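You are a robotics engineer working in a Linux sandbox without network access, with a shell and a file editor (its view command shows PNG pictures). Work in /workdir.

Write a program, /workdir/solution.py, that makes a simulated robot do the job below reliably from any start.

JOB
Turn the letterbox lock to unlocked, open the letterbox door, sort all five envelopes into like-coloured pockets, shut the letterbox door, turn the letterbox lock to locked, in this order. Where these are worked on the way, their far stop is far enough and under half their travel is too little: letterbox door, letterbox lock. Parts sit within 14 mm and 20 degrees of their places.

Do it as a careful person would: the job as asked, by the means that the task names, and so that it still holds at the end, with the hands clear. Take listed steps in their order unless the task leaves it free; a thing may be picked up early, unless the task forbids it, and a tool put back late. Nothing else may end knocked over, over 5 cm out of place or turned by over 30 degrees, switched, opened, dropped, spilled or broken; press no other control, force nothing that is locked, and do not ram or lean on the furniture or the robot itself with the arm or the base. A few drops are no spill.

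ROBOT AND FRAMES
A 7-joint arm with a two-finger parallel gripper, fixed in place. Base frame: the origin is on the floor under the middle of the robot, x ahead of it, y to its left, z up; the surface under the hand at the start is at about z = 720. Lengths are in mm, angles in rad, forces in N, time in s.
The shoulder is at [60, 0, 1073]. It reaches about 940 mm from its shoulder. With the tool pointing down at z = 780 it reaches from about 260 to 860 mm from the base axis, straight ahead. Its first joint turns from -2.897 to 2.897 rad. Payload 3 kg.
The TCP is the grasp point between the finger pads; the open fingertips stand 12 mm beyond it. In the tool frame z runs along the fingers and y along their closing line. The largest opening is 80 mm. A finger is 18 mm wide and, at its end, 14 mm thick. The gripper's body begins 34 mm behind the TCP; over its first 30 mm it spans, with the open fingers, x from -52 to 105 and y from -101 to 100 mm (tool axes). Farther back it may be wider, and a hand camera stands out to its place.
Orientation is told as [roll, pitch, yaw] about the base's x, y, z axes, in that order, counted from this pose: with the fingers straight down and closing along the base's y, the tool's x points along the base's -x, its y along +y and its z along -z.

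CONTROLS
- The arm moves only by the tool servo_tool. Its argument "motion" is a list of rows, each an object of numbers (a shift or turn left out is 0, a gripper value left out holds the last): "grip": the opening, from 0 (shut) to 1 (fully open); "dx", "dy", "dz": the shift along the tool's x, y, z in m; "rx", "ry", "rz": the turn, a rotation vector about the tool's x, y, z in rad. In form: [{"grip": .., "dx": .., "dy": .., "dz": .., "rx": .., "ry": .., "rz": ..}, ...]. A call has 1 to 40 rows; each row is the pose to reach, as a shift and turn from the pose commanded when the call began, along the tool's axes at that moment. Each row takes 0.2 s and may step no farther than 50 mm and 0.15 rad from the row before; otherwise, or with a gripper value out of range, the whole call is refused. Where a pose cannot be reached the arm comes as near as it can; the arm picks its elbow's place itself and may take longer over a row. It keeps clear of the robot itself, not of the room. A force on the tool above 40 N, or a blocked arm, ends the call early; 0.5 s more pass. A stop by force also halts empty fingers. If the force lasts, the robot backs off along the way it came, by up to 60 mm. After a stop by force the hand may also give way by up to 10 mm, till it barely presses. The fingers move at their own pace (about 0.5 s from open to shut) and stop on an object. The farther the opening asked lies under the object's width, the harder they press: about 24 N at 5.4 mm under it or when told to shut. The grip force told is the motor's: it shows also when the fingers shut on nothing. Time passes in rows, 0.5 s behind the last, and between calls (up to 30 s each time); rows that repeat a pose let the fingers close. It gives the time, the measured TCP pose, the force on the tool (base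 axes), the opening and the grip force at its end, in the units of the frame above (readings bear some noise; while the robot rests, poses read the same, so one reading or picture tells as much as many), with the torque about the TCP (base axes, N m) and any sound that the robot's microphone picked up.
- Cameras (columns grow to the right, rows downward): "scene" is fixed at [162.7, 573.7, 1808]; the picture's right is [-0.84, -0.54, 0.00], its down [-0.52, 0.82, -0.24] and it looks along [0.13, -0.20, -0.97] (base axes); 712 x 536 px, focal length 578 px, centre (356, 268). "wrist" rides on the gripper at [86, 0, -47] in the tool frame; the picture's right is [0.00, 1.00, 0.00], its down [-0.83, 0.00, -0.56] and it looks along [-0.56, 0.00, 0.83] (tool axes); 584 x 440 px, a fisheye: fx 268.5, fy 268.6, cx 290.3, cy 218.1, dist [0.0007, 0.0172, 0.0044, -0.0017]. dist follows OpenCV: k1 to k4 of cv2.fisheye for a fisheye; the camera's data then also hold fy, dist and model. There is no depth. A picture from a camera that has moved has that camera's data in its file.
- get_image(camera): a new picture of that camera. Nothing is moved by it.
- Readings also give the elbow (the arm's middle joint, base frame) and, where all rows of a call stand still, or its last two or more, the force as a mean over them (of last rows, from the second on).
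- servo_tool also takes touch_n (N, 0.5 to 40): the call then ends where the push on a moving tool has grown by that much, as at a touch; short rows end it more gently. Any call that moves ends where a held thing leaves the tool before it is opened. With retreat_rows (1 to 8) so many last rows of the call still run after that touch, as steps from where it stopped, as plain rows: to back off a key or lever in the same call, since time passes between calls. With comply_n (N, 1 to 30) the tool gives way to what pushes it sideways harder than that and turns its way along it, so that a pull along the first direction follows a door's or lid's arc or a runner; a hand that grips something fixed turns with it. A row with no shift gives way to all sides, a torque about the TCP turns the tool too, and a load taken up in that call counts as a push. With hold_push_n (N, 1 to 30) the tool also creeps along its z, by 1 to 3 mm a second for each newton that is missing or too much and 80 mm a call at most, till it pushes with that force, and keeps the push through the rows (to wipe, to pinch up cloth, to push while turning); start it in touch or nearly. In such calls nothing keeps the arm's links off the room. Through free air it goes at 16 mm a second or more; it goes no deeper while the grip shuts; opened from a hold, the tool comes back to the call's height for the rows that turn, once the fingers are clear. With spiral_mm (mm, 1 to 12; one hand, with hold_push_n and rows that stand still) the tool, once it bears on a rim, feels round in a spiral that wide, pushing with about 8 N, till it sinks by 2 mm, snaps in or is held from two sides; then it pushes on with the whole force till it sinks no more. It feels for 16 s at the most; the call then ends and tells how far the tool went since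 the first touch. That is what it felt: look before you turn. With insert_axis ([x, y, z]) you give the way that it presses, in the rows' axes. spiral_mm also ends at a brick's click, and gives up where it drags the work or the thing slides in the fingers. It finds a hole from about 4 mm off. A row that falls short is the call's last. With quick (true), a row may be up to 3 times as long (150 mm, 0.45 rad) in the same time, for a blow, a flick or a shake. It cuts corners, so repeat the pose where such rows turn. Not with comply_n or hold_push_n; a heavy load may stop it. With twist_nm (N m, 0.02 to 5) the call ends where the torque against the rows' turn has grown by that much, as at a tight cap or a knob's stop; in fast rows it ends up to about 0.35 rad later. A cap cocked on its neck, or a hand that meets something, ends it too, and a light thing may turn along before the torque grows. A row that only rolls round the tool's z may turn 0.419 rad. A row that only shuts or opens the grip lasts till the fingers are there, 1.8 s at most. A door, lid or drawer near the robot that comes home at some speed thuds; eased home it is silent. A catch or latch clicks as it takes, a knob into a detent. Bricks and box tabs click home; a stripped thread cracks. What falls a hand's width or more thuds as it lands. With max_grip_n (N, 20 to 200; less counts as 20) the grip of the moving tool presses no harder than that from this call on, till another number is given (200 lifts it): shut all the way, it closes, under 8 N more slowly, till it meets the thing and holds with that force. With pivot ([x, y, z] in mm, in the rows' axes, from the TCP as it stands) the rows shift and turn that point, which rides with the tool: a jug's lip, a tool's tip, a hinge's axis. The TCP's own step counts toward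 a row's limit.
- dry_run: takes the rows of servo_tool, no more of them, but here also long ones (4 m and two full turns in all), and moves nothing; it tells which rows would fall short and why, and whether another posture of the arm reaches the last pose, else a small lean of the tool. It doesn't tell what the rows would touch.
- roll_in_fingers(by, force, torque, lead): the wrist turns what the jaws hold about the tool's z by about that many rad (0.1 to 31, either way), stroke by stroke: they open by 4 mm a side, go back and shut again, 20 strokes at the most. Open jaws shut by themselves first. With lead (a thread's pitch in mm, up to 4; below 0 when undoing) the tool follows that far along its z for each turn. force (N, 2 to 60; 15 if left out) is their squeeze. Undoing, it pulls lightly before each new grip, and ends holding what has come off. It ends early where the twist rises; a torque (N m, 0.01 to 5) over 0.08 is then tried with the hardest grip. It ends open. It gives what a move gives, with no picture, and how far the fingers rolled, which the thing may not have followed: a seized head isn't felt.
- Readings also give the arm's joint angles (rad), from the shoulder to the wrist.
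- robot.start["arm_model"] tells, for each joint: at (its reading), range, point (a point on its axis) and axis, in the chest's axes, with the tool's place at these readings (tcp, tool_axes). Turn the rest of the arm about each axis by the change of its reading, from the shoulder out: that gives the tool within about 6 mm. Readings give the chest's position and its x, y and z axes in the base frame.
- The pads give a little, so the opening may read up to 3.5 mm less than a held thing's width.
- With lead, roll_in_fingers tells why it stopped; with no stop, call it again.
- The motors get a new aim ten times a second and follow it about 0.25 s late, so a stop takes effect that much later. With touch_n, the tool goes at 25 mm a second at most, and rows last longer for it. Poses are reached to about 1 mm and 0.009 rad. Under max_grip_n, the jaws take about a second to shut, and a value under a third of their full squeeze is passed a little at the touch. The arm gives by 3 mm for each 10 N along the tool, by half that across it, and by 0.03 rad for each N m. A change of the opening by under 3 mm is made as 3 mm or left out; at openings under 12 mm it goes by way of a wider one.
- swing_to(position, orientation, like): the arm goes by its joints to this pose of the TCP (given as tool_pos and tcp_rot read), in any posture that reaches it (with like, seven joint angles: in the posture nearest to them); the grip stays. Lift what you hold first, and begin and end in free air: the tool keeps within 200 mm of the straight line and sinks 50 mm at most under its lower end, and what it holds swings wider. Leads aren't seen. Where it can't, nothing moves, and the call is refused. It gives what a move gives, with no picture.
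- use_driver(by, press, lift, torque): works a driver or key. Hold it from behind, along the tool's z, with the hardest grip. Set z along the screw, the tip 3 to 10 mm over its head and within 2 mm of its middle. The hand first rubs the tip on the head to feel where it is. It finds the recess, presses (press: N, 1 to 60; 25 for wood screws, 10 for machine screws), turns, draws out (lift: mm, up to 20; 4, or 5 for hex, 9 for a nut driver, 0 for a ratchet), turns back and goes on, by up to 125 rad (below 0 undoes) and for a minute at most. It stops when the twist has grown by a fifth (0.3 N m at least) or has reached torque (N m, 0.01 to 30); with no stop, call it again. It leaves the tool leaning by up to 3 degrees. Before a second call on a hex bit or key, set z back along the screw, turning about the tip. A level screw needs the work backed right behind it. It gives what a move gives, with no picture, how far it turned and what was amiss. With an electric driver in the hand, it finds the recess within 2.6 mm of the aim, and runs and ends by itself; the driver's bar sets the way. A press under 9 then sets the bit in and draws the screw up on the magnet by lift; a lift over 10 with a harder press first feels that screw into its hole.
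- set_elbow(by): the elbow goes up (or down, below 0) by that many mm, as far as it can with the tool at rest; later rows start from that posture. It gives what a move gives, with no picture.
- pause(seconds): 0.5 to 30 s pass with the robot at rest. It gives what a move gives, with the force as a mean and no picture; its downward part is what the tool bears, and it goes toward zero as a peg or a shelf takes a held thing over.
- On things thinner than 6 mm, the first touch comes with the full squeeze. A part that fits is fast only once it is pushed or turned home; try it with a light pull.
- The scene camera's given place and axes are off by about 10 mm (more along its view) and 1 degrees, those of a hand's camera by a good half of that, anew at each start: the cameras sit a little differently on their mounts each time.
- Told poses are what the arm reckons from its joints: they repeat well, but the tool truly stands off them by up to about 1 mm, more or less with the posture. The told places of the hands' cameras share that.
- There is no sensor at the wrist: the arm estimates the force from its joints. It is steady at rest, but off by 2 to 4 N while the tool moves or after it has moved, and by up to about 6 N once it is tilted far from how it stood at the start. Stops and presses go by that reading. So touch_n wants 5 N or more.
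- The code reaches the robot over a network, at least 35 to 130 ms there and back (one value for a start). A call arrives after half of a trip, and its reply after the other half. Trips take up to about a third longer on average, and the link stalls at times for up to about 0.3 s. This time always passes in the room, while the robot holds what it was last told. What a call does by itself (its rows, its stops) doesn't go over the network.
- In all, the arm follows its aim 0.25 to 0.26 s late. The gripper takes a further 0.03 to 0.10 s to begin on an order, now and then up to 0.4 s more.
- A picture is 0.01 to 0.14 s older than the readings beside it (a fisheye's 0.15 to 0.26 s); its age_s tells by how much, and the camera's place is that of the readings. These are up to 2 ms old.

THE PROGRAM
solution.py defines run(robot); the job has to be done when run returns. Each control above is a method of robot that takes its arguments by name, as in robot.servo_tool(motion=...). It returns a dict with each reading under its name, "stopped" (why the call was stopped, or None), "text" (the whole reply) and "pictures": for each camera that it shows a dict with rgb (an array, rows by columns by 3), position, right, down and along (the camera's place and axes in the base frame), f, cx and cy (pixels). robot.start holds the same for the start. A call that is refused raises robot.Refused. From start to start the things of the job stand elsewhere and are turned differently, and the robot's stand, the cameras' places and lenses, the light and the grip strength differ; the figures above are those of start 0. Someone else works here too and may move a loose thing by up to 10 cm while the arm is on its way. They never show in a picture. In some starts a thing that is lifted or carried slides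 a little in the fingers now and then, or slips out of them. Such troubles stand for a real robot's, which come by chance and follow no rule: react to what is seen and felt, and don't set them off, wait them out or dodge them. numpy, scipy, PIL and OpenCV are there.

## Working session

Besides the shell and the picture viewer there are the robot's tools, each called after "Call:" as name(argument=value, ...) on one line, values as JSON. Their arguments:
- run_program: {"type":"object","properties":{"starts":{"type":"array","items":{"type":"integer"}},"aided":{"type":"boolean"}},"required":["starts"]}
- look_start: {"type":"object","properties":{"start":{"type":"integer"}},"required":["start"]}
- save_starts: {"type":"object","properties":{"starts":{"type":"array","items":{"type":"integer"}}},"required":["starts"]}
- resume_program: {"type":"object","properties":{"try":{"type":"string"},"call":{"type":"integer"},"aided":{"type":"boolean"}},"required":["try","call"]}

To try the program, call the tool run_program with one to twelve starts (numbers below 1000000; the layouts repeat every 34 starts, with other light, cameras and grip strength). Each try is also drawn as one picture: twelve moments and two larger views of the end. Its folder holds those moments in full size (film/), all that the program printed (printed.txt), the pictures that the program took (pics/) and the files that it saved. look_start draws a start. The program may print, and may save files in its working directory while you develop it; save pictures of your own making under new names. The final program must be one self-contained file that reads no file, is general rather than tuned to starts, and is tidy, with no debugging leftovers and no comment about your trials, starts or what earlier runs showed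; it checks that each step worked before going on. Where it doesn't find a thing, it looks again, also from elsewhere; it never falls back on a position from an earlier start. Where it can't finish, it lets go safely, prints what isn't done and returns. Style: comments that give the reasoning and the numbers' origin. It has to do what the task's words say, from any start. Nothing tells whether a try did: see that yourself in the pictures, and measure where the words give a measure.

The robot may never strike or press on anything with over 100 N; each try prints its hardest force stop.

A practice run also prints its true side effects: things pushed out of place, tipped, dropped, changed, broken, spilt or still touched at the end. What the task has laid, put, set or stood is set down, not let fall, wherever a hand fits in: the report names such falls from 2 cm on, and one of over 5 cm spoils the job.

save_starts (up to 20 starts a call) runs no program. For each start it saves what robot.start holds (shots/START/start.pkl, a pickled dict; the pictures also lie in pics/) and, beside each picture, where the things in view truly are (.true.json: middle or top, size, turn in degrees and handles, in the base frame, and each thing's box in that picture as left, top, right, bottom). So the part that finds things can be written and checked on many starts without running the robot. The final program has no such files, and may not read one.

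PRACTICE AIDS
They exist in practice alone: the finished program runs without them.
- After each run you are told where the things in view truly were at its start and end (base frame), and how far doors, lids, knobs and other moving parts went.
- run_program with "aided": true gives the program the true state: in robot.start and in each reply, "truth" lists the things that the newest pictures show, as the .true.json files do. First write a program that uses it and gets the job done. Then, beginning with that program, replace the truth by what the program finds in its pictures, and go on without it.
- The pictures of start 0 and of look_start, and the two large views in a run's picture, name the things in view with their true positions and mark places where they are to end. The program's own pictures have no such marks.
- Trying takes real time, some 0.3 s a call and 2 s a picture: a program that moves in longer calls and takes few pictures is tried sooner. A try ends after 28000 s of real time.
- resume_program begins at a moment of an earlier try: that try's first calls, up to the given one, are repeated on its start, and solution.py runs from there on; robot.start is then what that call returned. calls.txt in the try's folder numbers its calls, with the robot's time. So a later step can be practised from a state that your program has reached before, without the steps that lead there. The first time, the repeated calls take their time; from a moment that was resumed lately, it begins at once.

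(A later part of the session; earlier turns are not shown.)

```bash
cd /workdir/dev; wc -l src/*.py; awk 'length>110{print FILENAME": "FNR": "length}' src/*.py; cat build.sh; cat src/a_base.py src/b_plan.py
```

```text
   96 src/a_base.py
  213 src/b_plan.py
  111 src/c_arm.py
   65 src/d_things.py
  151 src/e1_view.py
  143 src/e2_looks.py
  147 src/f_strokes.py
  553 src/g_job.py
   83 src/z_debug.py
 1562 total
src/f_strokes.py: 141: 113
src/z_debug.py: 13: 196
src/z_debug.py: 16: 208
src/z_debug.py: 24: 111
src/z_debug.py: 31: 125
src/z_debug.py: 32: 171
src/z_debug.py: 39: 139
src/z_debug.py: 44: 111
src/z_debug.py: 53: 235
src/z_debug.py: 69: 117
src/z_debug.py: 71: 152
src/z_debug.py: 75: 111
#!/bin/bash
# build.sh [debug]
cd /workdir/dev/src; cat a_base.py b_plan.py c_arm.py d_things.py e1_view.py e2_looks.py f_strokes.py g_job.py ${1:+z_debug.py} > /workdir/solution.py
python -m py_compile /workdir/solution.py
"""Unlock and open the letterbox, sort five envelopes by colour, shut and lock it again.

Lengths are in mm. Angles are in degrees, but for the arm's joints (rad). A pose is a 4 x 4
matrix. Each thing has a frame of its own on the table top, in which its measures are given.
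"""
from contextlib import suppress

import cv2
import numpy as np
from scipy.optimize import least_squares
from scipy.spatial.transform import Rotation

TABLE = 720.0


class Trouble(Exception):
    """A step did not work out."""


# ------------------------------------------------------------------ poses

def shift(x=0.0, y=0.0, z=0.0):
    T = np.eye(4)
    T[:3, 3] = x, y, z
    return T


def turn(axis, angle, through=(0, 0, 0)):
    """A turn about the line along 'x', 'y' or 'z' that goes through the given point."""
    T = np.eye(4)
    T[:3, :3] = Rotation.from_euler(axis, angle, degrees=True).as_matrix()
    T[:3, 3] = through - T[:3, :3] @ through
    return T


def twist(v):
    """The pose for a shift v[:3] and a rotation vector v[3:6] in degrees; also for many rows."""
    v = np.array(v, float)
    T = np.zeros(v.shape[:-1] + (4, 4))
    T[..., :3, :3] = Rotation.from_rotvec(v[..., 3:6], degrees=True).as_matrix()
    T[..., :3, 3], T[..., 3, 3] = v[..., :3], 1
    return T


def on_table(x, y, yaw):
    return shift(x, y, TABLE) @ turn('z', yaw)


def yaw_of(T):
    return np.degrees(np.arctan2(T[1, 0], T[0, 0]))


def inv(T):
    return np.linalg.inv(T)


def carry(T, points):
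    return np.asarray(points, float) @ T[:3, :3].T + T[:3, 3]


def apart(A, B):
    """Distance and angle between two poses."""
    angle = Rotation.from_matrix(A[:3, :3].T @ B[:3, :3]).magnitude()
    return np.linalg.norm(A[:3, 3] - B[:3, 3]), np.degrees(angle)


def between(A, B, t):
    spin = Rotation.from_matrix(A[:3, :3].T @ B[:3, :3]).as_rotvec(degrees=True)
    T = A @ twist([0, 0, 0, *(spin * t)])
    T[:3, 3] += (B[:3, 3] - A[:3, 3]) * t
    return T


def subdivide(poses, step, angle):
    """The poses after the first, with as many between them as keep each step this small."""
    out = []
    for A, B in zip(poses, poses[1:]):
        d, a = apart(A, B)
        n = max(1, int(np.ceil(max(d / step, a / angle))))
        out += [between(A, B, (i + 1) / n) for i in range(n)]
    return out


def hand(position, yaw, pitch, roll):
    """A tool pose. With all angles 0 the fingers point along +y with the camera below them;
    yaw turns them to the left, pitch lowers them, and roll turns about them."""
    level = turn('x', -90) @ turn('z', 90)
    return shift(*position) @ turn('z', yaw) @ turn('x', -pitch) @ level @ turn('z', roll)


def drawn_back(T, by):
    return T @ shift(z=-by)


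def raised(T, by):
    return shift(z=by) @ T


# ------------------------------------------------------------------ arm model and planning

# Link lengths and twists (a, d, sign of alpha) that reproduce robot.start['arm_model'], with the
# signs and zeros of its joint readings.
LINKS = ((0, 333, 0), (0, 0, -1), (0, 316, 1), (82.5, 0, 1), (-82.5, 384, -1), (0, 0, 1), (88, 0, 1))
JOINT_SIGN = np.array([1, 1, 1, -1, 1, -1, 1.0])
JOINT_ZERO = np.array([0, 0, 0, 0, 0, np.pi, np.pi / 4])
LOWER = np.array([-2.862, -1.727, -2.862, 0.105, -2.862, -0.575, -3.647])
UPPER = np.array([2.862, 1.727, 2.862, 3.036, 2.862, 3.124, 2.076])
ARM_FOOT = shift(60, 0, 740)
FLANGE_TO_TCP = shift(z=207) @ turn('z', 135)
FLANGE, HAND, FINGERS, NONE = 7, 8, 9, 10    # parts of the robot, numbered on from the links

# Balls that cover the robot's outline as the scene camera shows it: link, x, y, z, radius.
BALLS = np.array(
    [(0, 0, 0, 60, 95), (0, -70, 0, 50, 80), (1, 0, -80, 0, 60), (1, 0, -30, 0, 60),
     (1, 0, 0, -120, 60), (1, 0, 0, -170, 60), (2, 0, 0, 30, 60), (2, 0, 0, 80, 60),
     (2, 0, -120, 0, 60), (2, 0, -170, 0, 60), (3, 0, 0, -60, 55), (3, 0, 0, -100, 60),
     (3, 80, 60, 0, 55), (3, 80, 20, 0, 55), (4, 0, 0, 20, 55), (4, 0, 0, 60, 55),
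     (4, -80, 95, 0, 60), (4, -80, 60, 0, 55), (5, 0, 55, 0, 55), (5, 0, 80, 0, 50),
     (5, 0, 0, -220, 60), (5, 0, 45, -175, 50), (5, 0, 75, -135, 38), (5, 0, 88, -95, 36),
     (5, 0, 92, -55, 38), (6, 0, 0, 0, 52), (6, 45, 10, 0, 50), (6, 88, 35, 0, 50),
     (6, 88, -15, 0, 48), (7, 0, 0, 70, 46), (7, 25, 45, 82, 25), (7, 45, 25, 82, 25),
     (7, 42, 62, 85, 22), (7, 62, 42, 85, 22)]
    + [(HAND, 0, y, -53, 21) for y in np.linspace(-84, 84, 9)]           # gripper body, front
    + [(HAND, 0, y, -88, 30) for y in np.linspace(-74, 74, 7)]           # gripper body, rear
    + [(HAND, x, y, z, 13) for x, z in ((93, -54), (103, -68), (86, -68)) for y in (-5, 5)]
    + [(HAND, 58, 0, -86, 14), (HAND, -36, 0, -60, 22)]                  # camera arm, side box
    + [(FINGERS, 0, y, z, r) for y in (-48, -16, 16, 48) for z, r in ((0, 14), (-22, 18))])

POLE = (-170, 180)    # where the scene camera's pole stands on the robot's own pedestal
ROOM = 1010           # the wall and the desk's lamp are a metre or more from the base
CEILING = 1600        # the scene camera hangs above this


def link_frames(q):
    """For each posture (row of q) the frames of the foot, the seven links and the tool."""
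    angle = np.atleast_2d(q) * JOINT_SIGN + JOINT_ZERO
    c, s = np.cos(angle), np.sin(angle)
    F = np.empty((len(angle), 9, 4, 4))
    F[:, 0] = ARM_FOOT
    A = np.zeros((len(angle), 4, 4))
    A[:, 3, 3] = 1
    for i, (a, d, sin_a) in enumerate(LINKS):
        cos_a = 1 - abs(sin_a)
        A[:, 0, 0], A[:, 0, 1], A[:, 0, 3] = c[:, i], -s[:, i], a
        A[:, 1, 0], A[:, 1, 1], A[:, 1, 2:] = s[:, i] * cos_a, c[:, i] * cos_a, (-sin_a, -sin_a * d)
        A[:, 2, 0], A[:, 2, 1], A[:, 2, 2:] = s[:, i] * sin_a, c[:, i] * sin_a, (cos_a, cos_a * d)
        F[:, i + 1] = F[:, i] @ A
    F[:, HAND] = F[:, 7] @ FLANGE_TO_TCP
    return F


def jacobian(F):
    """With 300 mm weighed like one radian."""
    axes = F[:, 1:8, :3, 2] * JOINT_SIGN[:, None]
    levers = F[:, HAND:, :3, 3] - F[:, 1:8, :3, 3]
    return np.concatenate([np.cross(axes, levers) / 300, axes], 2).transpose(0, 2, 1)


def solve_joints(T, q, rounds, margin):
    """Moves each posture to the pose T by the least joint motion, as the robot's own servo does.
    Gives the postures that got there and their indices."""
    for i in range(rounds + 1):
        F = link_frames(q)
        spin = Rotation.from_matrix(T[:3, :3] @ F[:, HAND, :3, :3].transpose(0, 2, 1)).as_rotvec()
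        error = np.c_[(T[:3, 3] - F[:, HAND, :3, 3]) / 300, spin]
        size = np.linalg.norm(error, axis=1)
        if i == rounds or size.max() < 1e-3:
            break
        J = jacobian(F)
        Jt = J.transpose(0, 2, 1)
        damping = (1e-4 + 0.03 * size[:, None, None] ** 2) * np.eye(6)
        dq = (Jt @ np.linalg.solve(J @ Jt + damping, error[..., None]))[..., 0]
        dq *= 0.5 / np.maximum(np.abs(dq).max(1, keepdims=True), 0.5)
        q = np.clip(q + dq, LOWER + margin, UPPER - margin)
    good = np.flatnonzero(size < 4e-3)
    return q[good], good


def block(frame, low, high, near=NONE):
    """An obstacle. The robot's parts from number near on may come close to it, to work there."""
    low, high = np.array(low, float), np.array(high, float)
    return frame @ shift(*(low + high) / 2), (high - low) / 2, near


def all_below(z, near=NONE):
    return block(shift(), (-2000, -2000, 0), (2000, 2000, z), near)


def distance_to(obstacle, points):
    frame, half, _ = obstacle
    d = np.abs((points - frame[:3, 3]) @ frame[:3, :3]) - half
    return np.linalg.norm(np.maximum(d, 0), axis=-1) + np.minimum(d.max(-1), 0)


def clearance(q, obstacles, load=()):
    """For each posture, the gaps to the room, to each obstacle and to the robot itself.
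    The load is points in the tool's frame that outline what the hand holds."""
    balls = np.vstack([BALLS] + [(FINGERS, *point, 4) for point in load])
    link, radius = balls[:, 0].astype(int), balls[:, 4]
    F = link_frames(q)[:, np.minimum(link, HAND)]
    P = np.einsum('nsij,sj->nsi', F[..., :3, :3], balls[:, 1:4]) + F[..., :3, 3]
    moving = link >= 3
    gaps = [(np.minimum.reduce([ROOM - np.hypot(P[..., 0], P[..., 1]), CEILING - P[..., 2],
                                np.linalg.norm(P[..., :2] - POLE, axis=2) - 35]) - radius)[:, moving]]
    for obstacle in obstacles:
        part = moving & (link < obstacle[2])
        gaps.append(distance_to(obstacle, P[:, part]) - radius[part])
    forearm = (link == 4) | (link == 5) & (balls[:, 3] < 0)
    for a, b, spare in ((link <= 2, link >= 5, -15), (forearm, link >= HAND, 10)):
        d = np.linalg.norm(P[:, a, None] - P[:, None, b], axis=3) - radius[a, None] - radius[b]
        gaps.append(d.min(2) + spare)
    return np.transpose([g.min(1) for g in gaps])


def best_posture(path, obstacles, now, load=()):
    """The posture at the path's first pose from which the servo runs the whole path best: clear
    of everything, off the joint limits and off singular postures. Gives its merit (below 0: not
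    to be used) and the posture."""
    rng = np.random.default_rng(0)
    heading = np.arctan2(path[0][1, 3], path[0][0, 3] - ARM_FOOT[0, 3])
    upright = np.array([heading, 0.3, 0, 1.9, 0, 0.9, -0.8])
    seeds = np.vstack([now, upright + rng.normal(0, 1, (40, 7)) * [.2, .2, .2, .2, .2, .2, 1.5],
                       upright + rng.normal(0, 1, (240, 7)) * [.8, .4, 1.1, .4, 1.8, .6, 1.7]])
    q, _ = solve_joints(path[0], np.clip(seeds, LOWER, UPPER), 35, 0.15)
    q = q[np.unique((q / 0.1).round(), axis=0, return_index=True)[1]]
    runs = q[:, None]
    for T in subdivide(path, 30, 6):
        if not len(runs):
            break
        q, good = solve_joints(T, runs[:, -1], 8, 0.04)
        smooth = np.abs(q - runs[good, -1]).max(1) < 0.4
        runs = np.concatenate([runs[good], q[:, None]], 1)[smooth]
    if not len(runs):
        return -np.inf, None
    each = runs.reshape(-1, 7)
    gap = clearance(each, obstacles, load).reshape(len(runs), -1).min(1)
    margin = np.minimum(runs - LOWER, UPPER - runs).min((1, 2))
    agility = np.linalg.svd(jacobian(link_frames(each)), compute_uv=False)[:, -1]
    agility = agility.reshape(len(runs), -1).min(1)
    merit = (2 * np.sqrt(np.clip(gap / 40, 0, 1)) + 1.5 * np.sqrt(np.minimum(margin / 0.4, 1))
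             + np.minimum(agility / 0.2, 1) + np.where(gap < 2, gap - 10, 0)
             - 0.06 * np.linalg.norm(runs[:, 0] - now, axis=1)
             - 0.06 * np.linalg.norm(runs[:, 0] - upright, axis=1))
    return merit.max(), runs[merit.argmax(), 0]


def find_route(a, b, obstacles, load, rng, room=35.0, direct=True):
    """Postures to go through, on straight lines in joint space, to get from a to b."""
    def gaps(q):
        """swing_to refuses a nearly straight elbow (0.47 rad), so that counts as an obstacle."""
        q = np.atleast_2d(q)
        return np.c_[clearance(q, obstacles, load), 100 * (q[:, 3] - 0.65)]

    at_ends = gaps([a, b])

    def advance(u, v):
        """How far from u toward v the way is free. Near an end of the route that has less room
        than is wanted, it is enough to be gaining on that."""
        q = np.linspace(u, v, int(np.abs(v - u).max() / 0.04) + 2)
        gained = [gap - 3 + room * np.abs(q - end).max(1, keepdims=True)
                  for end, gap in zip((a, b), at_ends)]
        tight = np.flatnonzero((gaps(q) < np.minimum(np.minimum(*gained), room)).any(1))
        return q[max(tight[0] - 2, 0)] if len(tight) else v

    def grow(tree, toward):
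        """Extends the tree toward a posture. Only roomy postures are kept to grow on from."""
        way = min(tree, key=lambda way: np.linalg.norm(way[-1] - toward) * rng.uniform(1, 1.5))
        way = way + [advance(way[-1], toward)]
        if gaps(way[-1]).min() > room + 10:
            tree.append(way)
        return way

    def escape(end):
        """Small steps from an end of the route that each gain as much room as they can."""
        tree = [[end]]
        for _ in range(10):
            here = tree[-1][-1]
            steps = np.clip(here + rng.normal(0, 0.1, (150, 7)), LOWER + 0.03, UPPER - 0.03)
            step = steps[gaps(steps).min(1).argmax()]
            if advance(here, step) is step:
                tree.append(tree[-1] + [step])
        return tree

    if direct and advance(a, b) is b:
        return [b]
    # One tree grows from each end toward random postures, ever farther afield, till they meet.
    trees = escape(a), escape(b)
    for i in range(200):
        aims = a + (b - a) * rng.uniform() + rng.normal(0, min(0.2 + i / 50, 1.2), (10, 7))
        aims = np.clip(aims, LOWER + 0.15, UPPER - 0.15)
        one = grow(trees[i % 2], aims[gaps(aims).min(1).argmax()])
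        other = grow(trees[1 - i % 2], one[-1])
        if other[-1] is one[-1]:
            way = (one + other[-2::-1])[::1 - i % 2 * 2]
            route = [a]
            while len(way) > 1:    # leave out the corners that are not needed
                last = len(way) - 1 if direct or len(route) > 1 else len(way) - 2
                far = next((k for k in range(last, 1, -1) if advance(way[0], way[k]) is way[k]), 1)
                way = way[far:]
                route.append(way[0])
            return route[1:]
    if room > 15:
        return find_route(a, b, obstacles, load, rng, room - 12, direct)
    raise Trouble('no free way for the arm')


def arm_error(q, offsets):
    """What takes the told pose of the hand to the true one, if the joints' zeros are off."""
    return link_frames(q + offsets)[:, HAND] @ inv(link_frames(q)[:, HAND])
```

```bash
cd /workdir/dev; cat src/c_arm.py src/d_things.py
```

```text
# ------------------------------------------------------------------ driving the arm

TOOL_AT_REST = np.diag([-1.0, 1, -1])    # the tool's axes when tcp_rot reads zero


class Arm:
    """Drives the arm in true poses, that is with the offsets of its joints allowed for."""

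    def __init__(self, robot):
        self.robot = robot
        self.reply = robot.start
        self.offsets = np.zeros(7)
        self.ordered = self.told    # the pose last commanded: servo rows count from there
        self.load = ()              # outline of what the fingers hold, in the tool's frame
        self.rng = np.random.default_rng(0)

    @property
    def joints(self):
        return np.array(self.reply['joint angles'])

    @property
    def opening(self):
        return self.reply['opening']

    @property
    def told(self):
        T = shift(*self.reply['tool_pos'])
        T[:3, :3] = Rotation.from_euler('xyz', self.reply['tcp_rot']).as_matrix() @ TOOL_AT_REST
        return T

    @property
    def error(self):
        return arm_error(self.joints, self.offsets)[0]

    @property
    def pose(self):
        return self.error @ self.ordered

    def move(self, poses, step=25, **options):
        """Runs straight from pose to pose at step mm a row. Gives True if a touch that was asked
        for with touch_n ended the move; any other stop or shortfall is trouble."""
        todo = subdivide([self.pose] + list(poses), step, min(7.5, 0.5 * step + 0.5))
        for first in range(0, len(todo), 40):
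            q, rows = self.joints[None], []
            for T in todo[first:first + 40]:
                q = np.vstack([solve_joints(T, q, 5, 0)[0], q])[:1]    # about where the joints will be
                goal = inv(arm_error(q, self.offsets)[0]) @ T
                D = inv(self.ordered) @ goal
                values = [*D[:3, 3] / 1000, *Rotation.from_matrix(D[:3, :3]).as_rotvec()]
                rows.append(dict(zip(('dx', 'dy', 'dz', 'rx', 'ry', 'rz'), map(float, values))))
            self.reply = self.robot.servo_tool(motion=rows, **options)
            distance, angle = apart(goal, self.told)
            if self.reply['stopped'] or distance > 6 or angle > 3:
                if self.halted() and 'touch_n' in options:
                    return True
                raise Trouble('the arm stopped short: %s' % (self.reply['stopped'] or 'out of reach'))
            self.ordered = goal
        return False

    def halted(self):
        """Takes stock after a call that did not get there. Gives the robot's reason, if any."""
        self.ordered = self.told
        if 'left the tool' in (self.reply['stopped'] or ''):
            self.load = ()
            raise Trouble('it slipped out of the fingers')
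        return self.reply['stopped']

    def grip(self, opening):
        self.reply = self.robot.servo_tool(motion=[{'grip': opening / 80}] * 4)
        if self.reply['stopped']:
            self.halted()

    def travel(self, goal, obstacles):
        """Goes to a posture. swing_to picks its own way, so it is given short hops."""
        for attempt in range(6):
            last = self.joints
            hops = []
            for via in find_route(last, goal, obstacles, self.load, self.rng, direct=attempt < 2):
                hops += list(np.linspace(last, via, int(np.abs(via - last).max() / 0.6) + 2)[1:])
                last = via
            if all(self.swing(q) for q in hops):
                return
        raise Trouble('the arm does not take the posture asked for')

    def swing(self, q):
        """Gives whether the arm got into this posture."""
        T = link_frames(q)[0, HAND]
        angles = Rotation.from_matrix(T[:3, :3] @ TOOL_AT_REST).as_euler('xyz')
        try:
            self.reply = self.robot.swing_to(position=T[:3, 3].tolist(), orientation=angles.tolist(),
                                             like=q.tolist())
        except self.robot.Refused:
            return False
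        if self.reply['stopped']:
            raise Trouble('the arm stopped short: %s' % self.halted())
        self.ordered = T if apart(T, self.told)[0] < 4 else self.told
        return np.abs(q - self.joints).max() < 0.3

    def choose(self, paths, obstacles, enough):
        """Of paths that would all do, given in the order of liking, the best one's merit and
        index and the posture to start it in (None if the arm can run none of them)."""
        best = (0, None, None)
        for i, path in enumerate(paths):
            merit, q = best_posture(path, obstacles, self.joints, self.load)
            if merit - 0.03 * i > best[0]:
                best = (merit - 0.03 * i, i, q)
            if merit > enough:
                break
        return best


# ------------------------------------------------------------------ the things
# Their measures are taken from calibrated pictures of the wrist camera.

# Letterbox: x to the right, y inward, z up from the middle of its foot. It stands loose and is
# so light that a push of 2 N slides it, so every stroke on it has to follow its parts exactly.
BOX, RACK, STAND = 'letterbox', 'rack', 'stand'
BOX_TOP = 292.0
HINGE = (-86.0, -44.7, 0.0)
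DOOR_STOP = 112.0
PANEL_Y = -47.0                # the door's painted panel
KEY = (59.3, -62.0, 143.0)     # middle of the key's bow, a disc of 23 x 6
LOCKED, UNLOCKED = 0.0, 90.0   # the bow lies level, or stands upright
KEY_PLAY = 13.0                # the key winds up this far before the lock follows it
LETTER = (230.0, 120.0)        # the brown envelope in it; it stands on a short edge

# Rack: x along the pockets, y from the lowest pocket to the highest.
POCKETS = ('brown', 'red', 'purple', 'orange', 'teal')
POCKET_Y = dict(zip(POCKETS, -54.0 + 32 * np.arange(5)))
POCKET_RIM = dict(zip(POCKETS, 72.0 + 10 * np.arange(5)))
POCKET_LENGTH, POCKET_WIDTH, POCKET_DEPTH = 238.0, 14.0, 60.0    # inside

# Stand: x along its slots, y the way the envelopes in them lean. These four are stiff: "cards".
SLOTS = ('purple', 'teal', 'red', 'orange')
SLOT_Y = dict(zip(SLOTS, -48.0 + 32 * np.arange(4)))
STAND_TOP = 36.0
CARD = (220.0, 110.0)
CARD_PIVOT, CARD_TOP, CARD_LEAN = 21.0, 116.0, 5.0    # they lean about the slot's middle


def size_of(colour):
    return CARD if colour in SLOTS else LETTER


def door_frame(angle):
    """Takes a point of the shut door to where it is with the door this far open."""
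    return turn('z', -angle, HINGE)


def pocket_middle(colour):
    return shift(0, POCKET_Y[colour], POCKET_RIM[colour] - POCKET_DEPTH / 2)


def card_in_slot(colour):
    """The middle of a card's top edge in the stand's frame."""
    return shift(0, SLOT_Y[colour], CARD_PIVOT) @ turn('x', -CARD_LEAN) @ shift(z=CARD_TOP - CARD_PIVOT)


def letter_frame(corner, slew, lean):
    """The letter in the box by its top right corner: x along its top edge, y up its length, z out
    of its front. Slew brings its right edge forward, lean its top."""
    return shift(*corner) @ turn('z', -slew) @ turn('x', 90 + lean)


# It leans on the back wall. Pulled forward from the far left, it comes to rest across the corner
# by the hinge, with its top right corner out of the box.
LETTER_AT_BACK = letter_frame((68, 47, 220), 0, -20)
LETTER_TIPPED = letter_frame((-2, -92, 222), 32, 18)


def outline(x0, x1, y0, y1, step=25):
    corners = np.array([(x0, y0, 0), (x1, y0, 0), (x1, y1, 0), (x0, y1, 0)], float)
    return np.vstack([np.linspace(a, b, int(np.linalg.norm(b - a) / step) + 1, endpoint=False)
                      for a, b in zip(corners, np.roll(corners, -1, 0))])
```

```bash
cd /workdir/dev; cat src/e1_view.py src/e2_looks.py src/f_strokes.py
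```

```text
# ------------------------------------------------------------------ pictures

FIELD = 1.05    # rad from its axis, up to which the fisheye's round picture is clean
LIGHT, RED, YELLOW = X, Y, Z = np.eye(3)
MOVED = (120, 120, 0, 0, 0, 30)    # how far to search for a thing that someone may have moved


class View:
    """A wrist picture, with the camera's told pose and the arm's joints when it was taken."""

    def __init__(self, picture, joints):
        self.joints = joints
        self.pose = shift(*picture['position'])
        self.pose[:3, :3] = np.c_[picture['right'], picture['down'], picture['along']]
        self.told = self.pose
        self.focal = np.float32([picture['f'], picture['fy']])
        self.centre = np.float32([picture['cx'], picture['cy']])
        self.dist = picture['dist']
        self.rgb = np.asarray(picture['rgb'], np.float32)
        # Lightness, redness and yellowness as logarithms: differences between two spots then
        # depend neither on the exposure nor on the colour cast.
        r, g, b = np.log(cv2.GaussianBlur(self.rgb, (0, 0), 0.6) + 8).transpose(2, 0, 1)
        self.tones = np.dstack([(r + g + b) / 3, r - g, (r + g) / 2 - b])

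    def project(self, p):
        """Pixels of points in the camera's own axes; far off the picture if they are not in view."""
        off_axis = np.hypot(p[..., :1], p[..., 1:2]) + 1e-6
        angle = np.arctan2(off_axis, p[..., 2:])
        bent = angle * np.polyval(np.float32([*self.dist[::-1], 1]), angle ** 2)
        pixels = p[..., :2] * (bent / off_axis) * self.focal + self.centre
        return np.where(angle < FIELD, pixels, -9).astype(np.float32)

    def sample(self, poses, points):
        """The tones at a thing's points, for each of many poses of it; nan where not in view."""
        local = (inv(self.pose) @ poses).astype(np.float32)
        p = np.float32(points) @ local[:, :3, :3].transpose(0, 2, 1) + local[:, None, :3, 3]
        return cv2.remap(self.tones, self.project(p), None, cv2.INTER_LINEAR, borderValue=(np.nan,) * 3)

    def flatten(self, frame, xs, ys):
        """The picture as it lies on the x-y plane of a frame: a row for each y, a column for each x."""
        x, y = np.meshgrid(xs, ys)
        pixels = self.project(carry(inv(self.pose) @ frame, np.stack([x, y, 0 * x], -1)))
        return cv2.remap(self.rgb, pixels, None, cv2.INTER_CUBIC)


def upright(y):
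    """The plane at this y of a thing's frame, with its x along x and its y along z."""
    return shift(y=y) @ turn('x', 90)


def calibration(views, box):
    """How the wrist camera really sits on the hand and how far off the joints' zeros are: the
    values for which the details of the door's painted panel fall on the same spots in all views.
    Also gives the letterbox's pose with the door's plane corrected, and the misfit that is left."""
    xs, zs = np.arange(-75, 75, 0.4), np.arange(35, 247, 0.4)
    panel = box @ upright(PANEL_Y)
    sift, found = cv2.SIFT_create(contrastThreshold=0.02), []
    for view in views:
        grey = cv2.normalize(view.flatten(panel, xs, zs).mean(2), None, 0, 255, cv2.NORM_MINMAX, cv2.CV_8U)
        keys, looks = sift.detectAndCompute(grey, None)
        spots = np.array([(*k.pt, 0) for k in keys]).reshape(-1, 3) * 0.4 + (xs[0], zs[0], 0)
        found.append((spots, looks, carry(inv(view.pose) @ panel, spots)))
    matches = []    # for each detail seen twice: the two views and the rays in their cameras' axes
    for i, j in zip(*np.triu_indices(len(views), 1)):
        (spots_i, looks_i, rays_i), (spots_j, looks_j, rays_j) = found[i], found[j]
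        if min(len(spots_i), len(spots_j)) < 2:
            continue
        for best, second in cv2.BFMatcher().knnMatch(looks_i, looks_j, 2):
            a, b = best.queryIdx, best.trainIdx
            if (best.distance < 0.7 * second.distance and np.linalg.norm(spots_i[a] - spots_j[b]) < 30
                    and np.linalg.norm(spots_i[a, :2] - KEY[::2]) > 25):    # the key stands out of the plane
                matches.append(((i, j), (rays_i[a], rays_j[b])))
    if len(matches) < 200:
        raise Trouble('too little of the letterbox door is seen')
    which, rays = map(np.array, zip(*matches))
    joints, told = np.array([v.joints for v in views]), np.array([v.told for v in views])

    def unpack(v):
        # An offset of the first or the last joint can't be told from a shift of the box or the camera.
        return twist(v[:6]), np.radians([0, *v[6:11], 0]), box @ shift(y=v[11]) @ turn('z', v[12])

    def misfit(v):
        mount, offsets, moved = unpack(v)
        eyes = (inv(moved @ upright(PANEL_Y)) @ arm_error(joints, offsets) @ told @ mount)[which]
        d = np.einsum('nkij,nkj->nki', eyes[..., :3, :3], rays)
        spots = eyes[..., :2, 3] - d[..., :2] * eyes[..., 2:3, 3] / d[..., 2:]
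        return np.r_[(spots[:, 0] - spots[:, 1]).ravel(), 0.03 * v[:6], 3 * v[6:11]]

    v = np.zeros(13)
    for scale in (3, 0.3):
        result = least_squares(misfit, v, loss='soft_l1', f_scale=scale)
        v = result.x
    return *unpack(v), np.median(np.abs(result.fun))


def probes(spots, others, contrast):
    """Tests for a thing's looks. Each compares a spot with another, given in the thing's frame. It
    is met if the first differs from the second by about contrast or more, in lightness or in hue."""
    return np.concatenate(np.broadcast_arrays(spots, others, contrast), -1, dtype=np.float32).reshape(-1, 9)


def rate(views, looks, poses):
    """How well a thing's looks are met at each of these poses: near 1 if fully, 0 by chance."""
    points, contrast = np.vstack([looks[:, :3], looks[:, 3:6]]), looks[:, 6:]
    size = np.linalg.norm(contrast, axis=1)
    heeded = np.where(contrast[:, :1] != 0, LIGHT, RED + YELLOW).astype(np.float32)
    total = np.zeros(len(poses))
    for view in views:
        for i in range(0, len(poses), 2000):
            d = np.subtract(*np.split(view.sample(poses[i:i + 2000], points), 2, 1)) * heeded
            # The cosine between the difference seen and the one expected, less where that is faint.
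            met = np.einsum('npk,pk->np', d, contrast) / size
            met /= np.sqrt(np.einsum('npk,npk->np', d, d) + size ** 2 / 6)
            total[i:i + 2000] += np.nan_to_num(met).mean(1)
    return total / len(views)


def fit(views, looks, frame, spread, tries=3000, about=(0, 0, 0)):
    """The pose near frame at which a thing's looks are met best, and its rating. Spread is how far
    to search along the frame's axes and round them, about the given point. The best tries are
    bred on in ever smaller steps."""
    rng = np.random.default_rng(0)
    frame, back = frame @ shift(*about), inv(shift(*about))
    spread = np.float32(spread)
    v = rng.uniform(-1, 1, (tries, 6)) * spread
    step = spread / tries ** (1 / np.count_nonzero(spread))
    for keep in (tries // 100 + 30, 40, 30, 20, 15, 10, 10, 10, 10, 1):
        rating = rate(views, looks, frame @ twist(v) @ back)
        best = v[np.argsort(-rating)[:keep]]
        bred = np.repeat(best, 15, 0) + rng.normal(0, 1, (15 * keep, 6)) * step
        v = np.vstack([best, np.clip(bred, -spread, spread)])
        step *= 0.72
    return frame @ twist(best[0]) @ back, rating.max()


def grid(xs, ys, zs):
    return np.stack(np.meshgrid(xs, ys, zs, indexing='ij'), -1).reshape(-1, 3)


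def track(views, looks, frame, rise=0):
    """Where a thing stands that was at frame when it was last seen, and the rating of that. It may
    have been moved by up to 10 cm since, so that is tried too, and believed if it fits clearly better.
    With rise, its height is fitted too, which takes up the arm's own error in this posture."""
    coarse, fine = looks
    frame = on_table(*frame[:2, 3], yaw_of(frame))
    elsewhere, _ = fit(views, coarse, frame, MOVED, 30000)
    near = (fit(views, fine, T, (20, 14, 0, 0, 0, 5), 5000)[0] for T in (frame, elsewhere))
    stay, move = (fit(views, fine, T, (5, 5, rise, 0, 0, 3)) for T in near)
    return move if move[1] > stay[1] + 0.03 else stay


# ------------------------------------------------------------------ how the things look

# Tones against the grey of the desk and the letterbox, as measured in the wrist camera's pictures.
COLOURS = dict(zip(POCKETS, np.array([(0, 0.2, 0.43), (0, 0.67, 0.42), (0, 0.2, -0.25), (0, 0.41, 0.76),
                                      (0, -0.45, -0.2)])))
WOOD = np.array([0, 0.28, 0.5])


def edge(points, inward, contrast, gaps):
    """Probes across an edge. Narrow gaps make a fit exact; wide ones lead to it from afar."""
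    return np.vstack([probes(points + gap * inward, points - gap * inward, contrast) for gap in gaps])


def line(points, across, contrast):
    """Probes for a thin line that differs from what lies on either side of it."""
    return np.vstack([probes(points, points + side * across, contrast) for side in (-1, 1)])


def moved(looks, T):
    return np.c_[carry(T, looks[:, :3]), carry(T, looks[:, 3:6]), looks[:, 6:]]


# A thing's looks come in pairs: coarse ones to find it by, and fine ones to measure it by.

def door_front_looks():
    """The painted panel. Coarse: its patches of colour against blank spots (x, z, x, z, contrast).
    Fine: the strokes of its lettering, its dots and the gap round the door."""
    patches = [(x, 177, 0.6 * x, 201, c) for x in (-48, -15, 13, 44)                    # lettering
               for c in (-0.25 * LIGHT, (0, -0.1, 0.06))]
    patches += [(x, z, blank, 100, 0.35 * YELLOW) for x, z, blank in                    # bouquet
                ((-3, 135, -52), (20, 135, 52), (-20, 115, -52), (3, 110, 52))]
    patches += [(-60, 235, -25, 230, 0.2 * YELLOW), (60, 235, 25, 230, 0.2 * YELLOW),   # twigs
                (-49, 209, -25, 210, -0.2 * YELLOW), (0, 82, 35, 70, (0, -0.08, 0.1)),  # butterfly, stems
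                (60, 137, 55, 105, -LIGHT), (60, 137, 60, 205, -LIGHT),                 # key
                (-35, 268, -25, 225, -LIGHT), (35, 268, 25, 225, -LIGHT)]               # letter slot
    strokes = grid((-48.6, -24.2, -17.2, -7.3, 5.6, 12.6, 22.6, 37.3, 46, 53.6), PANEL_Y, 169.5)
    blobs = np.insert([(-56, 170), (-42.7, 182.5), (-33.3, 172), (-23.6, 184.8)], 1, PANEL_Y, 1)
    dots = np.vstack([grid(np.linspace(-59.2, -20.2, 5), PANEL_Y, 54),
                      grid(np.linspace(30.4, 59.4, 4), PANEL_Y, 45)])
    coarse = np.vstack([probes((x, PANEL_Y, z), (u, PANEL_Y, v), c) for x, z, u, v, c in patches])
    fine = [coarse, coarse, line(strokes, 3 * X, -1.5 * LIGHT), line(dots, 3 * X, -0.3 * LIGHT),
            line(blobs, 3 * X, -1.5 * LIGHT), line(blobs, 3 * Z, -1.5 * LIGHT),
            line(grid((-46, -43, -40), PANEL_Y, 165.8), 3 * Z, -1.5 * LIGHT),
            line(grid((-90.5, 90.5), -50, np.arange(50, 240, 30)), 2 * X, -0.6 * LIGHT)]
    return coarse, np.vstack(fine)


def door_back_looks():
    """The lock's dark body over its light cam, the dark hood behind the slot and the rail at the foot."""
    body = grid((57, 62), -43, 150)
    return np.vstack([probes(body, body + away, -0.5 * LIGHT) for away in (-14 * X, 12 * Z, -12 * Z)] + [
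        edge(grid(53, -43, (108, 120, 132)), X, 0.2 * LIGHT, (2.5,)),
        edge(grid(np.arange(-20, 41, 20), -43, 243), Z, -0.7 * LIGHT, (1.5, 4)),
        edge(grid(np.arange(-40, 61, 30), -43, 40), -Z, -0.2 * LIGHT, (5,))])


def open_box_looks():
    """Light metal rails against the shade behind or below them, and two screw holes in the back wall."""
    def rails(gap):
        heights, widths = np.arange(60, 250, 30), np.arange(-60, 61, 30)
        return np.vstack([edge(grid(-90, 37, heights), -X, 0.25 * LIGHT, (gap,)),
                          edge(grid(90, 37, heights), X, 0.25 * LIGHT, (gap,)),
                          edge(grid(91.5, -50, heights - 30), X, 0.2 * LIGHT, (gap,)),
                          edge(grid(widths, -50, 277), Z, 0.6 * LIGHT, (gap,)),
                          line(grid(widths, -50, 13), 7 * Z, 0.25 * LIGHT),
                          probes(grid(97, -50, (13, 283)), grid(85, -50, (13, 283)), -0.3 * LIGHT)])

    holes = grid((-70.3, 70.3), 47, 196)
    return rails(4), np.vstack([rails(1.7), line(holes, 5 * X, LIGHT), line(holes, 5 * Z, LIGHT)])


def key_looks():
    """The black bow about its own middle: dark within its faces and its rim, lighter beyond them.
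    Only its two sides count, for the rest is seen against the dark face of the lock."""
    angles = np.radians([0, -15, -30, -45, 180, 195, 210, 225])
    ring = np.c_[np.cos(angles), np.sin(angles), 0 * angles]
    return np.vstack([probes(ring * 10.5 + side * 1.8 * Z, ring * 12.5 + side * 4.2 * Z, -LIGHT)
                      for side in (-1, 1)])


def stripes(spots, tones, beyond):
    """Coarse looks of a row of coloured strips, each given by three spots along it: every strip
    against the next one, and its outer spots against the desk beyond its ends."""
    tones, outer = 0.8 * np.array(tones)[:, None], spots[:, ::2]
    looks = np.vstack([probes(spots[1:], spots[:-1], np.diff(tones, axis=0)),
                       probes(outer, outer * (0, 1, 1) + grid((-beyond, beyond), 0, 0), tones)])
    return looks[looks[:, 6:].any(1)]


def rack_looks():
    """Fine: the rims, which catch more light than what lies below them on either side."""
    coarse = stripes(np.array([grid((-110, 0, 110), POCKET_Y[c], POCKET_RIM[c]) for c in POCKETS]),
                     [COLOURS[c] for c in POCKETS], 143)
    fine = [coarse]
    for colour, y, z in zip(POCKETS, POCKET_Y.values(), POCKET_RIM.values()):
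        fine.append(line(grid(np.linspace(-100, 100, 5), (y - 8.5, y + 8.5), z), 3.5 * Y, 0.7 * LIGHT))
        for end in (-1, 1):
            spots = grid(end * 120.5, (y - 4, y + 4), z)
            fine += [probes(spots, spots - end * 4 * X, 0.7 * LIGHT),
                     probes(spots, spots + end * 4 * X, COLOURS[colour])]
    return coarse, np.vstack(fine)


def card_looks(colour):
    """A standing card about the middle of its top edge, against wood or desk."""
    contrast = 0.8 * (COLOURS[colour] - WOOD / 2)
    top = grid(np.linspace(-100, 100, 6), 0, -1)
    within, beyond = (np.array([-1, 1]) * (CARD[0] / 2 + by) for by in (-4, 4))
    return np.vstack([line(top, 2.5 * Y, contrast), line(top, 7 * Y, contrast),
                      probes(grid(within, 0, (-2, -10)), grid(beyond, 0, (2, -10)), contrast)])


def stand_looks(cards):
    """The wooden block with the cards that are still in it and the dark slots of the others. Once
    a card has been drawn, the rest may have tipped the other way, so only their feet count."""
    spots, tones = [], []
    fine = [edge(grid(end * 118, (-32, 0, 32), STAND_TOP), -end * X, WOOD, (2, 8)) for end in (-1, 1)]
    fine += [edge(grid((-80, 0, 80), side * 58, STAND_TOP), -side * Y, WOOD, (2, 8)) for side in (-1, 1)]
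    for colour, y in SLOT_Y.items():
        slot = grid((-90, -30, 30, 90), y, STAND_TOP)
        if colour in cards:
            spots.append(carry(card_in_slot(colour), grid((-95, 0, 70), 0, -12)))    # clear of the stamp
            tones.append(COLOURS[colour])
            fine.append(line(slot + 6 * Z, 7 * Y, 0.8 * (COLOURS[colour] - WOOD)))
            if len(cards) == len(SLOTS):
                fine.append(moved(card_looks(colour), card_in_slot(colour))[::2])
        else:
            spots.append(grid((-100, 0, 100), y * 0.85, STAND_TOP))
            tones.append(WOOD)
            fine.append(line(slot, 4 * Y, -0.7 * LIGHT))
    sides = probes(grid((-70, 70), (-40, 40), STAND_TOP), grid((-70, 70), (-80, 80), STAND_TOP), WOOD)
    coarse = stripes(np.array(spots), tones, 135)
    return coarse if len(cards) == 4 else np.vstack([coarse, sides]), np.vstack(fine)


def letter_looks():
    """The brown letter in the frame of letter_frame, by its top edge and its long edges."""
    down = np.arange(-15, -190, -25)
    return np.vstack([edge(grid(np.arange(-10, -120, -20), 0, 0), -Y, 0.35 * YELLOW, (1.5, 5)),
                      edge(grid(0, down, 0), -X, 0.35 * YELLOW, (1.5, 5, 15)),
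                      edge(grid(-LETTER[1], down[::2], 0), X, 0.35 * YELLOW, (1.5, 5))])


# ------------------------------------------------------------------ strokes of the hand

AJAR = 30.0                       # so far open, the door's top edge is clear of the box
GRIP_DEPTH = 24.0                 # as deep as the pads go, so that a card may slide and still be held
SLANTS = (45, 51, 38, 56, 32)     # of the fingers to the key's axis


def key_grip(slant, angle):
    """The hand on the key's bow. A level hand would strain the wrist, so it comes slantwise in the
    bow's plane, and stands 7 mm off the bow's middle to keep the fingers' corners off the door."""
    stand_off = 7 + 0.8 * max(0, slant - 51)
    return turn('y', angle, KEY) @ hand((KEY[0], KEY[1] - stand_off, KEY[2]), -slant, 0, -90)


def key_stroke(slant, start, end, out=0.0):
    """Turns the key, which stands this far out of the lock. It is overturned by its play and then
    eased back, so that nothing is wound up when the fingers let go. All the while the hand leans
    inward a little: the cam only passes behind the frame if the door is quite shut, and at
    'locked' the least pull draws the key."""
    angles = [*np.linspace(start, end + np.sign(end - start) * KEY_PLAY, 18), end]
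    presses = np.linspace(2, 3.5, 19) if end < start else np.full(19, 0.7)
    grips = [shift(y=y) @ key_grip(slant, a) for y, a in zip([-out, *presses], [start, *angles])]
    return [drawn_back(grips[0], 70)] + grips + [drawn_back(grips[-1], 60)]


def pull_stroke(slant, door, key):
    """Pulls the door ajar by the key, which stays in the lock while that is unlocked."""
    arc = [door_frame(a) @ key_grip(slant, key) for a in np.linspace(door, AJAR, 8)]
    return [drawn_back(arc[0], 70)] + arc + [drawn_back(arc[-1], 60)]


def push_stroke(start, end, flip, tilt):
    """Swings the door with the shut fingers against its top edge. They come down 9 degrees behind
    it. Tilt leans the hand about the edge that touches, where the arm can't reach upright."""
    edge, side, lead = ((70, -36, 256), -27, -9) if end > start else ((70, -50, 278), -59, 9)

    def at(angle):
        return (door_frame(angle) @ turn('x', -tilt * np.clip((angle - 20) / 70, 0, 1), edge)
                @ shift(70, side, 268) @ turn('z', 90 + flip) @ turn('x', 180))

    arc = [at(a) for a in np.linspace(start + lead, end, 24)]
    off = at(end + lead / 4)
    return [drawn_back(arc[0], 70)] + arc + [off, drawn_back(off, 70)]


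# The gripper's body is wider than the doorway, so the letter can't be gripped where it stands.
# One open finger slides it to the left by its edge, hooks it with the step behind its pad and
# pulls it over. The poses (position, yaw, pitch, roll) are those that leave the most room, 4 mm
# or more, between the outlines of the hand and the box.
SLIDE = [((73.3, -17.3, 99.0), -26, 38, -98), ((48.1, -15.8, 99.4), -22, 42, -85),
         ((31.8, -15.6, 102.0), -16, 47, -75), ((18.6, -16.0, 107.1), -8, 51, -66)]
HOOK = [((21.9, -9.3, 99.4), -2, 52, -63), ((14.7, -9.9, 99.7), 4, 52, -60)]
PULL = [((13.5, -33.0, 104.1), 6, 43, -59), ((13.1, -55.3, 103.4), 10, 36, -57),
        ((2.7, -63.9, 103.9), 16, 36, -49), ((-8.4, -73.1, 104.5), 23, 36, -40),
        ((-10.6, -82.9, 104.0), 28, 36, -34), ((-8.5, -89.5, 101.3), 32, 36, -33)]
UNHOOK = [((14.6, -116.6, 121.0), 34, 36, -33), ((46.3, -163.5, 162.2), 34, 36, -33)]


def hook_stroke():
    """Its parts with their paces. The pull is brisk, or the letter creeps off the pad."""
    slide, hook, pull, unhook = ([hand(*row) for row in rows] for rows in (SLIDE, HOOK, PULL, UNHOOK))
    way_in = [shift(-8) @ drawn_back(slide[0], 130), shift(-6) @ drawn_back(slide[0], 16)]
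    return [(way_in, 10), ([drawn_back(slide[0], 12)] + slide, 4), (hook, 4), (pull, 8), (unhook[:1], 5),
            (unhook[1:], 10)]


# The hand in the letter's frame, 11 mm in from both edges of its top right corner.
PINCH = shift(-11, -11, 0) @ turn('z', 62) @ turn('y', -90) @ turn('z', -90)
# The way out past the door's edge and over the sill: the hand's shift, the letter's slew and lean.
WITHDRAW = [((15, -10, 2), 34, 48), ((30, -20, 4), 33, 44), ((34, -36, 8), 25, 37),
            ((38, -55, 14), 14, 31), ((40, -80, 18), 6, 30), ((40, -105, 34), 6, 32)]


def pinch_stroke(letter, end):
    """The way to the tipped letter's corner, and the way out with it. In line with the letter the
    hand would meet the box's roof, so it comes 33 degrees off and the paper bends."""
    at = turn('z', -2, letter[:3, 3]) @ letter @ shift(0, -7, 1) @ turn('x', 33) @ shift(z=-2) @ PINCH
    way_out = [letter_frame(at[:3, 3] + by, slew, lean) @ shift(11, 11, 0) @ PINCH
               for by, slew, lean in WITHDRAW + [(end, 6, 32)]]
    return [shift(5, -15) @ drawn_back(at, 80), drawn_back(at, 35), at], way_out


def edge_grip(along, depth, tilt):
    """The hand on an envelope's top edge, in the frame of that edge's middle."""
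    return shift(along, 0, -depth) @ turn('y', -tilt) @ turn('x', 180)


def draw_stroke(card, held):
    """Down onto a card as it leans, and out with it. It is set upright about the middle of its slot
    first, because at its lean it jams there and lifts the stand. The fingers are thicker higher
    up, so they only go deep once nearly shut, or they would push the next card over."""
    up = CARD_TOP - CARD_PIVOT
    upright = shift(*carry(card, -up * Z)) @ turn('z', yaw_of(card)) @ shift(z=up) @ held
    at = drawn_back(card @ held, GRIP_DEPTH - 6)
    return [drawn_back(at, 140), drawn_back(at, 30), at, between(card @ held, upright, 0.3), upright,
            raised(upright, 40), raised(upright, 150)]


def tipping_stroke(card):
    """Tips a card over to the stand's +y by dragging its top edge with a shut finger's tip, which
    stands 12 mm beyond the TCP. The arm gives enough to press 2.5 mm too low."""
    at = shift(*card[:3, 3]) @ turn('z', yaw_of(card)) @ shift(0, 5, 12 - 2.5) @ turn('x', 180)
    over = at @ shift(y=-15)
    return [raised(at, 100), raised(at, 12), at, over, raised(over, 100)]


def letter_grip(tilt):
    """PINCH, with the letter lying on a long edge, is a tilt of 62. On the way out of the box the
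    letter creeps about 2 mm along."""
    return edge_grip(9 - LETTER[0] / 2, 11, tilt)


def envelope_outline(size, held):
    return carry(inv(held) @ turn('x', 90), outline(-size[0] / 2, size[0] / 2, -size[1], 0))


def steepening_stroke(tilt):
    """Rests the letter's far corner on the frame's origin and turns the hand upright about the
    pads. The letter starts dipped by 12 degrees, so that only this corner touches."""
    def at(u):
        return (shift(-5 * u, 0, 3 * u) @ turn('y', 12 * (1 - u)) @ shift(-LETTER[0] / 2, 0, LETTER[1])
                @ letter_grip(62 + (tilt - 62) * u))

    turning = [at(u) for u in np.linspace(0, 1, 8)]
    return [raised(turning[0], 130)] + turning + [raised(turning[-1], 130)]


def pocket_stroke(colour, held, flip, lean, short):
    """Puts an envelope into its pocket. It goes in along its own plane, so that it may have slid
    down in the fingers, and leans as it will rest, so that the hand clears the others. Short keeps
    its near end that much off the floor, where the hand has no room lower down.
    The pocket is only 8 mm longer than the letter. So the letter's far corner dips in first, well
    short of the pocket's end, and goes up to that end; then the near corner follows."""
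    length, height = size_of(colour)

    def at(forward, sunk, dip):
        middle = max(sunk, 0) / 2    # leaning about this point, it keeps off both walls alike
        return (shift(0, POCKET_Y[colour], POCKET_RIM[colour] - middle) @ turn('x', -lean) @ turn('z', flip)
                @ shift(forward, 0, middle - sunk) @ turn('y', dip, (length / 2, 0, 0)) @ shift(z=height) @ held)

    back, ahead, dip = (0, 0, 0) if colour in SLOTS else (-12, (POCKET_LENGTH - length) / 2 - 1, 8)
    deepest = min(POCKET_DEPTH + 2, (POCKET_WIDTH - 3) / np.tan(np.radians(abs(lean))))
    down = at(-short / 8, deepest, np.degrees(short / length))
    return [at(back, -86, dip), at(back, -30, dip), at(back, 14, dip), at(ahead, 14, dip), at(ahead, 14, 0),
            at(0, 22, 0), down, drawn_back(down, 120)]
```

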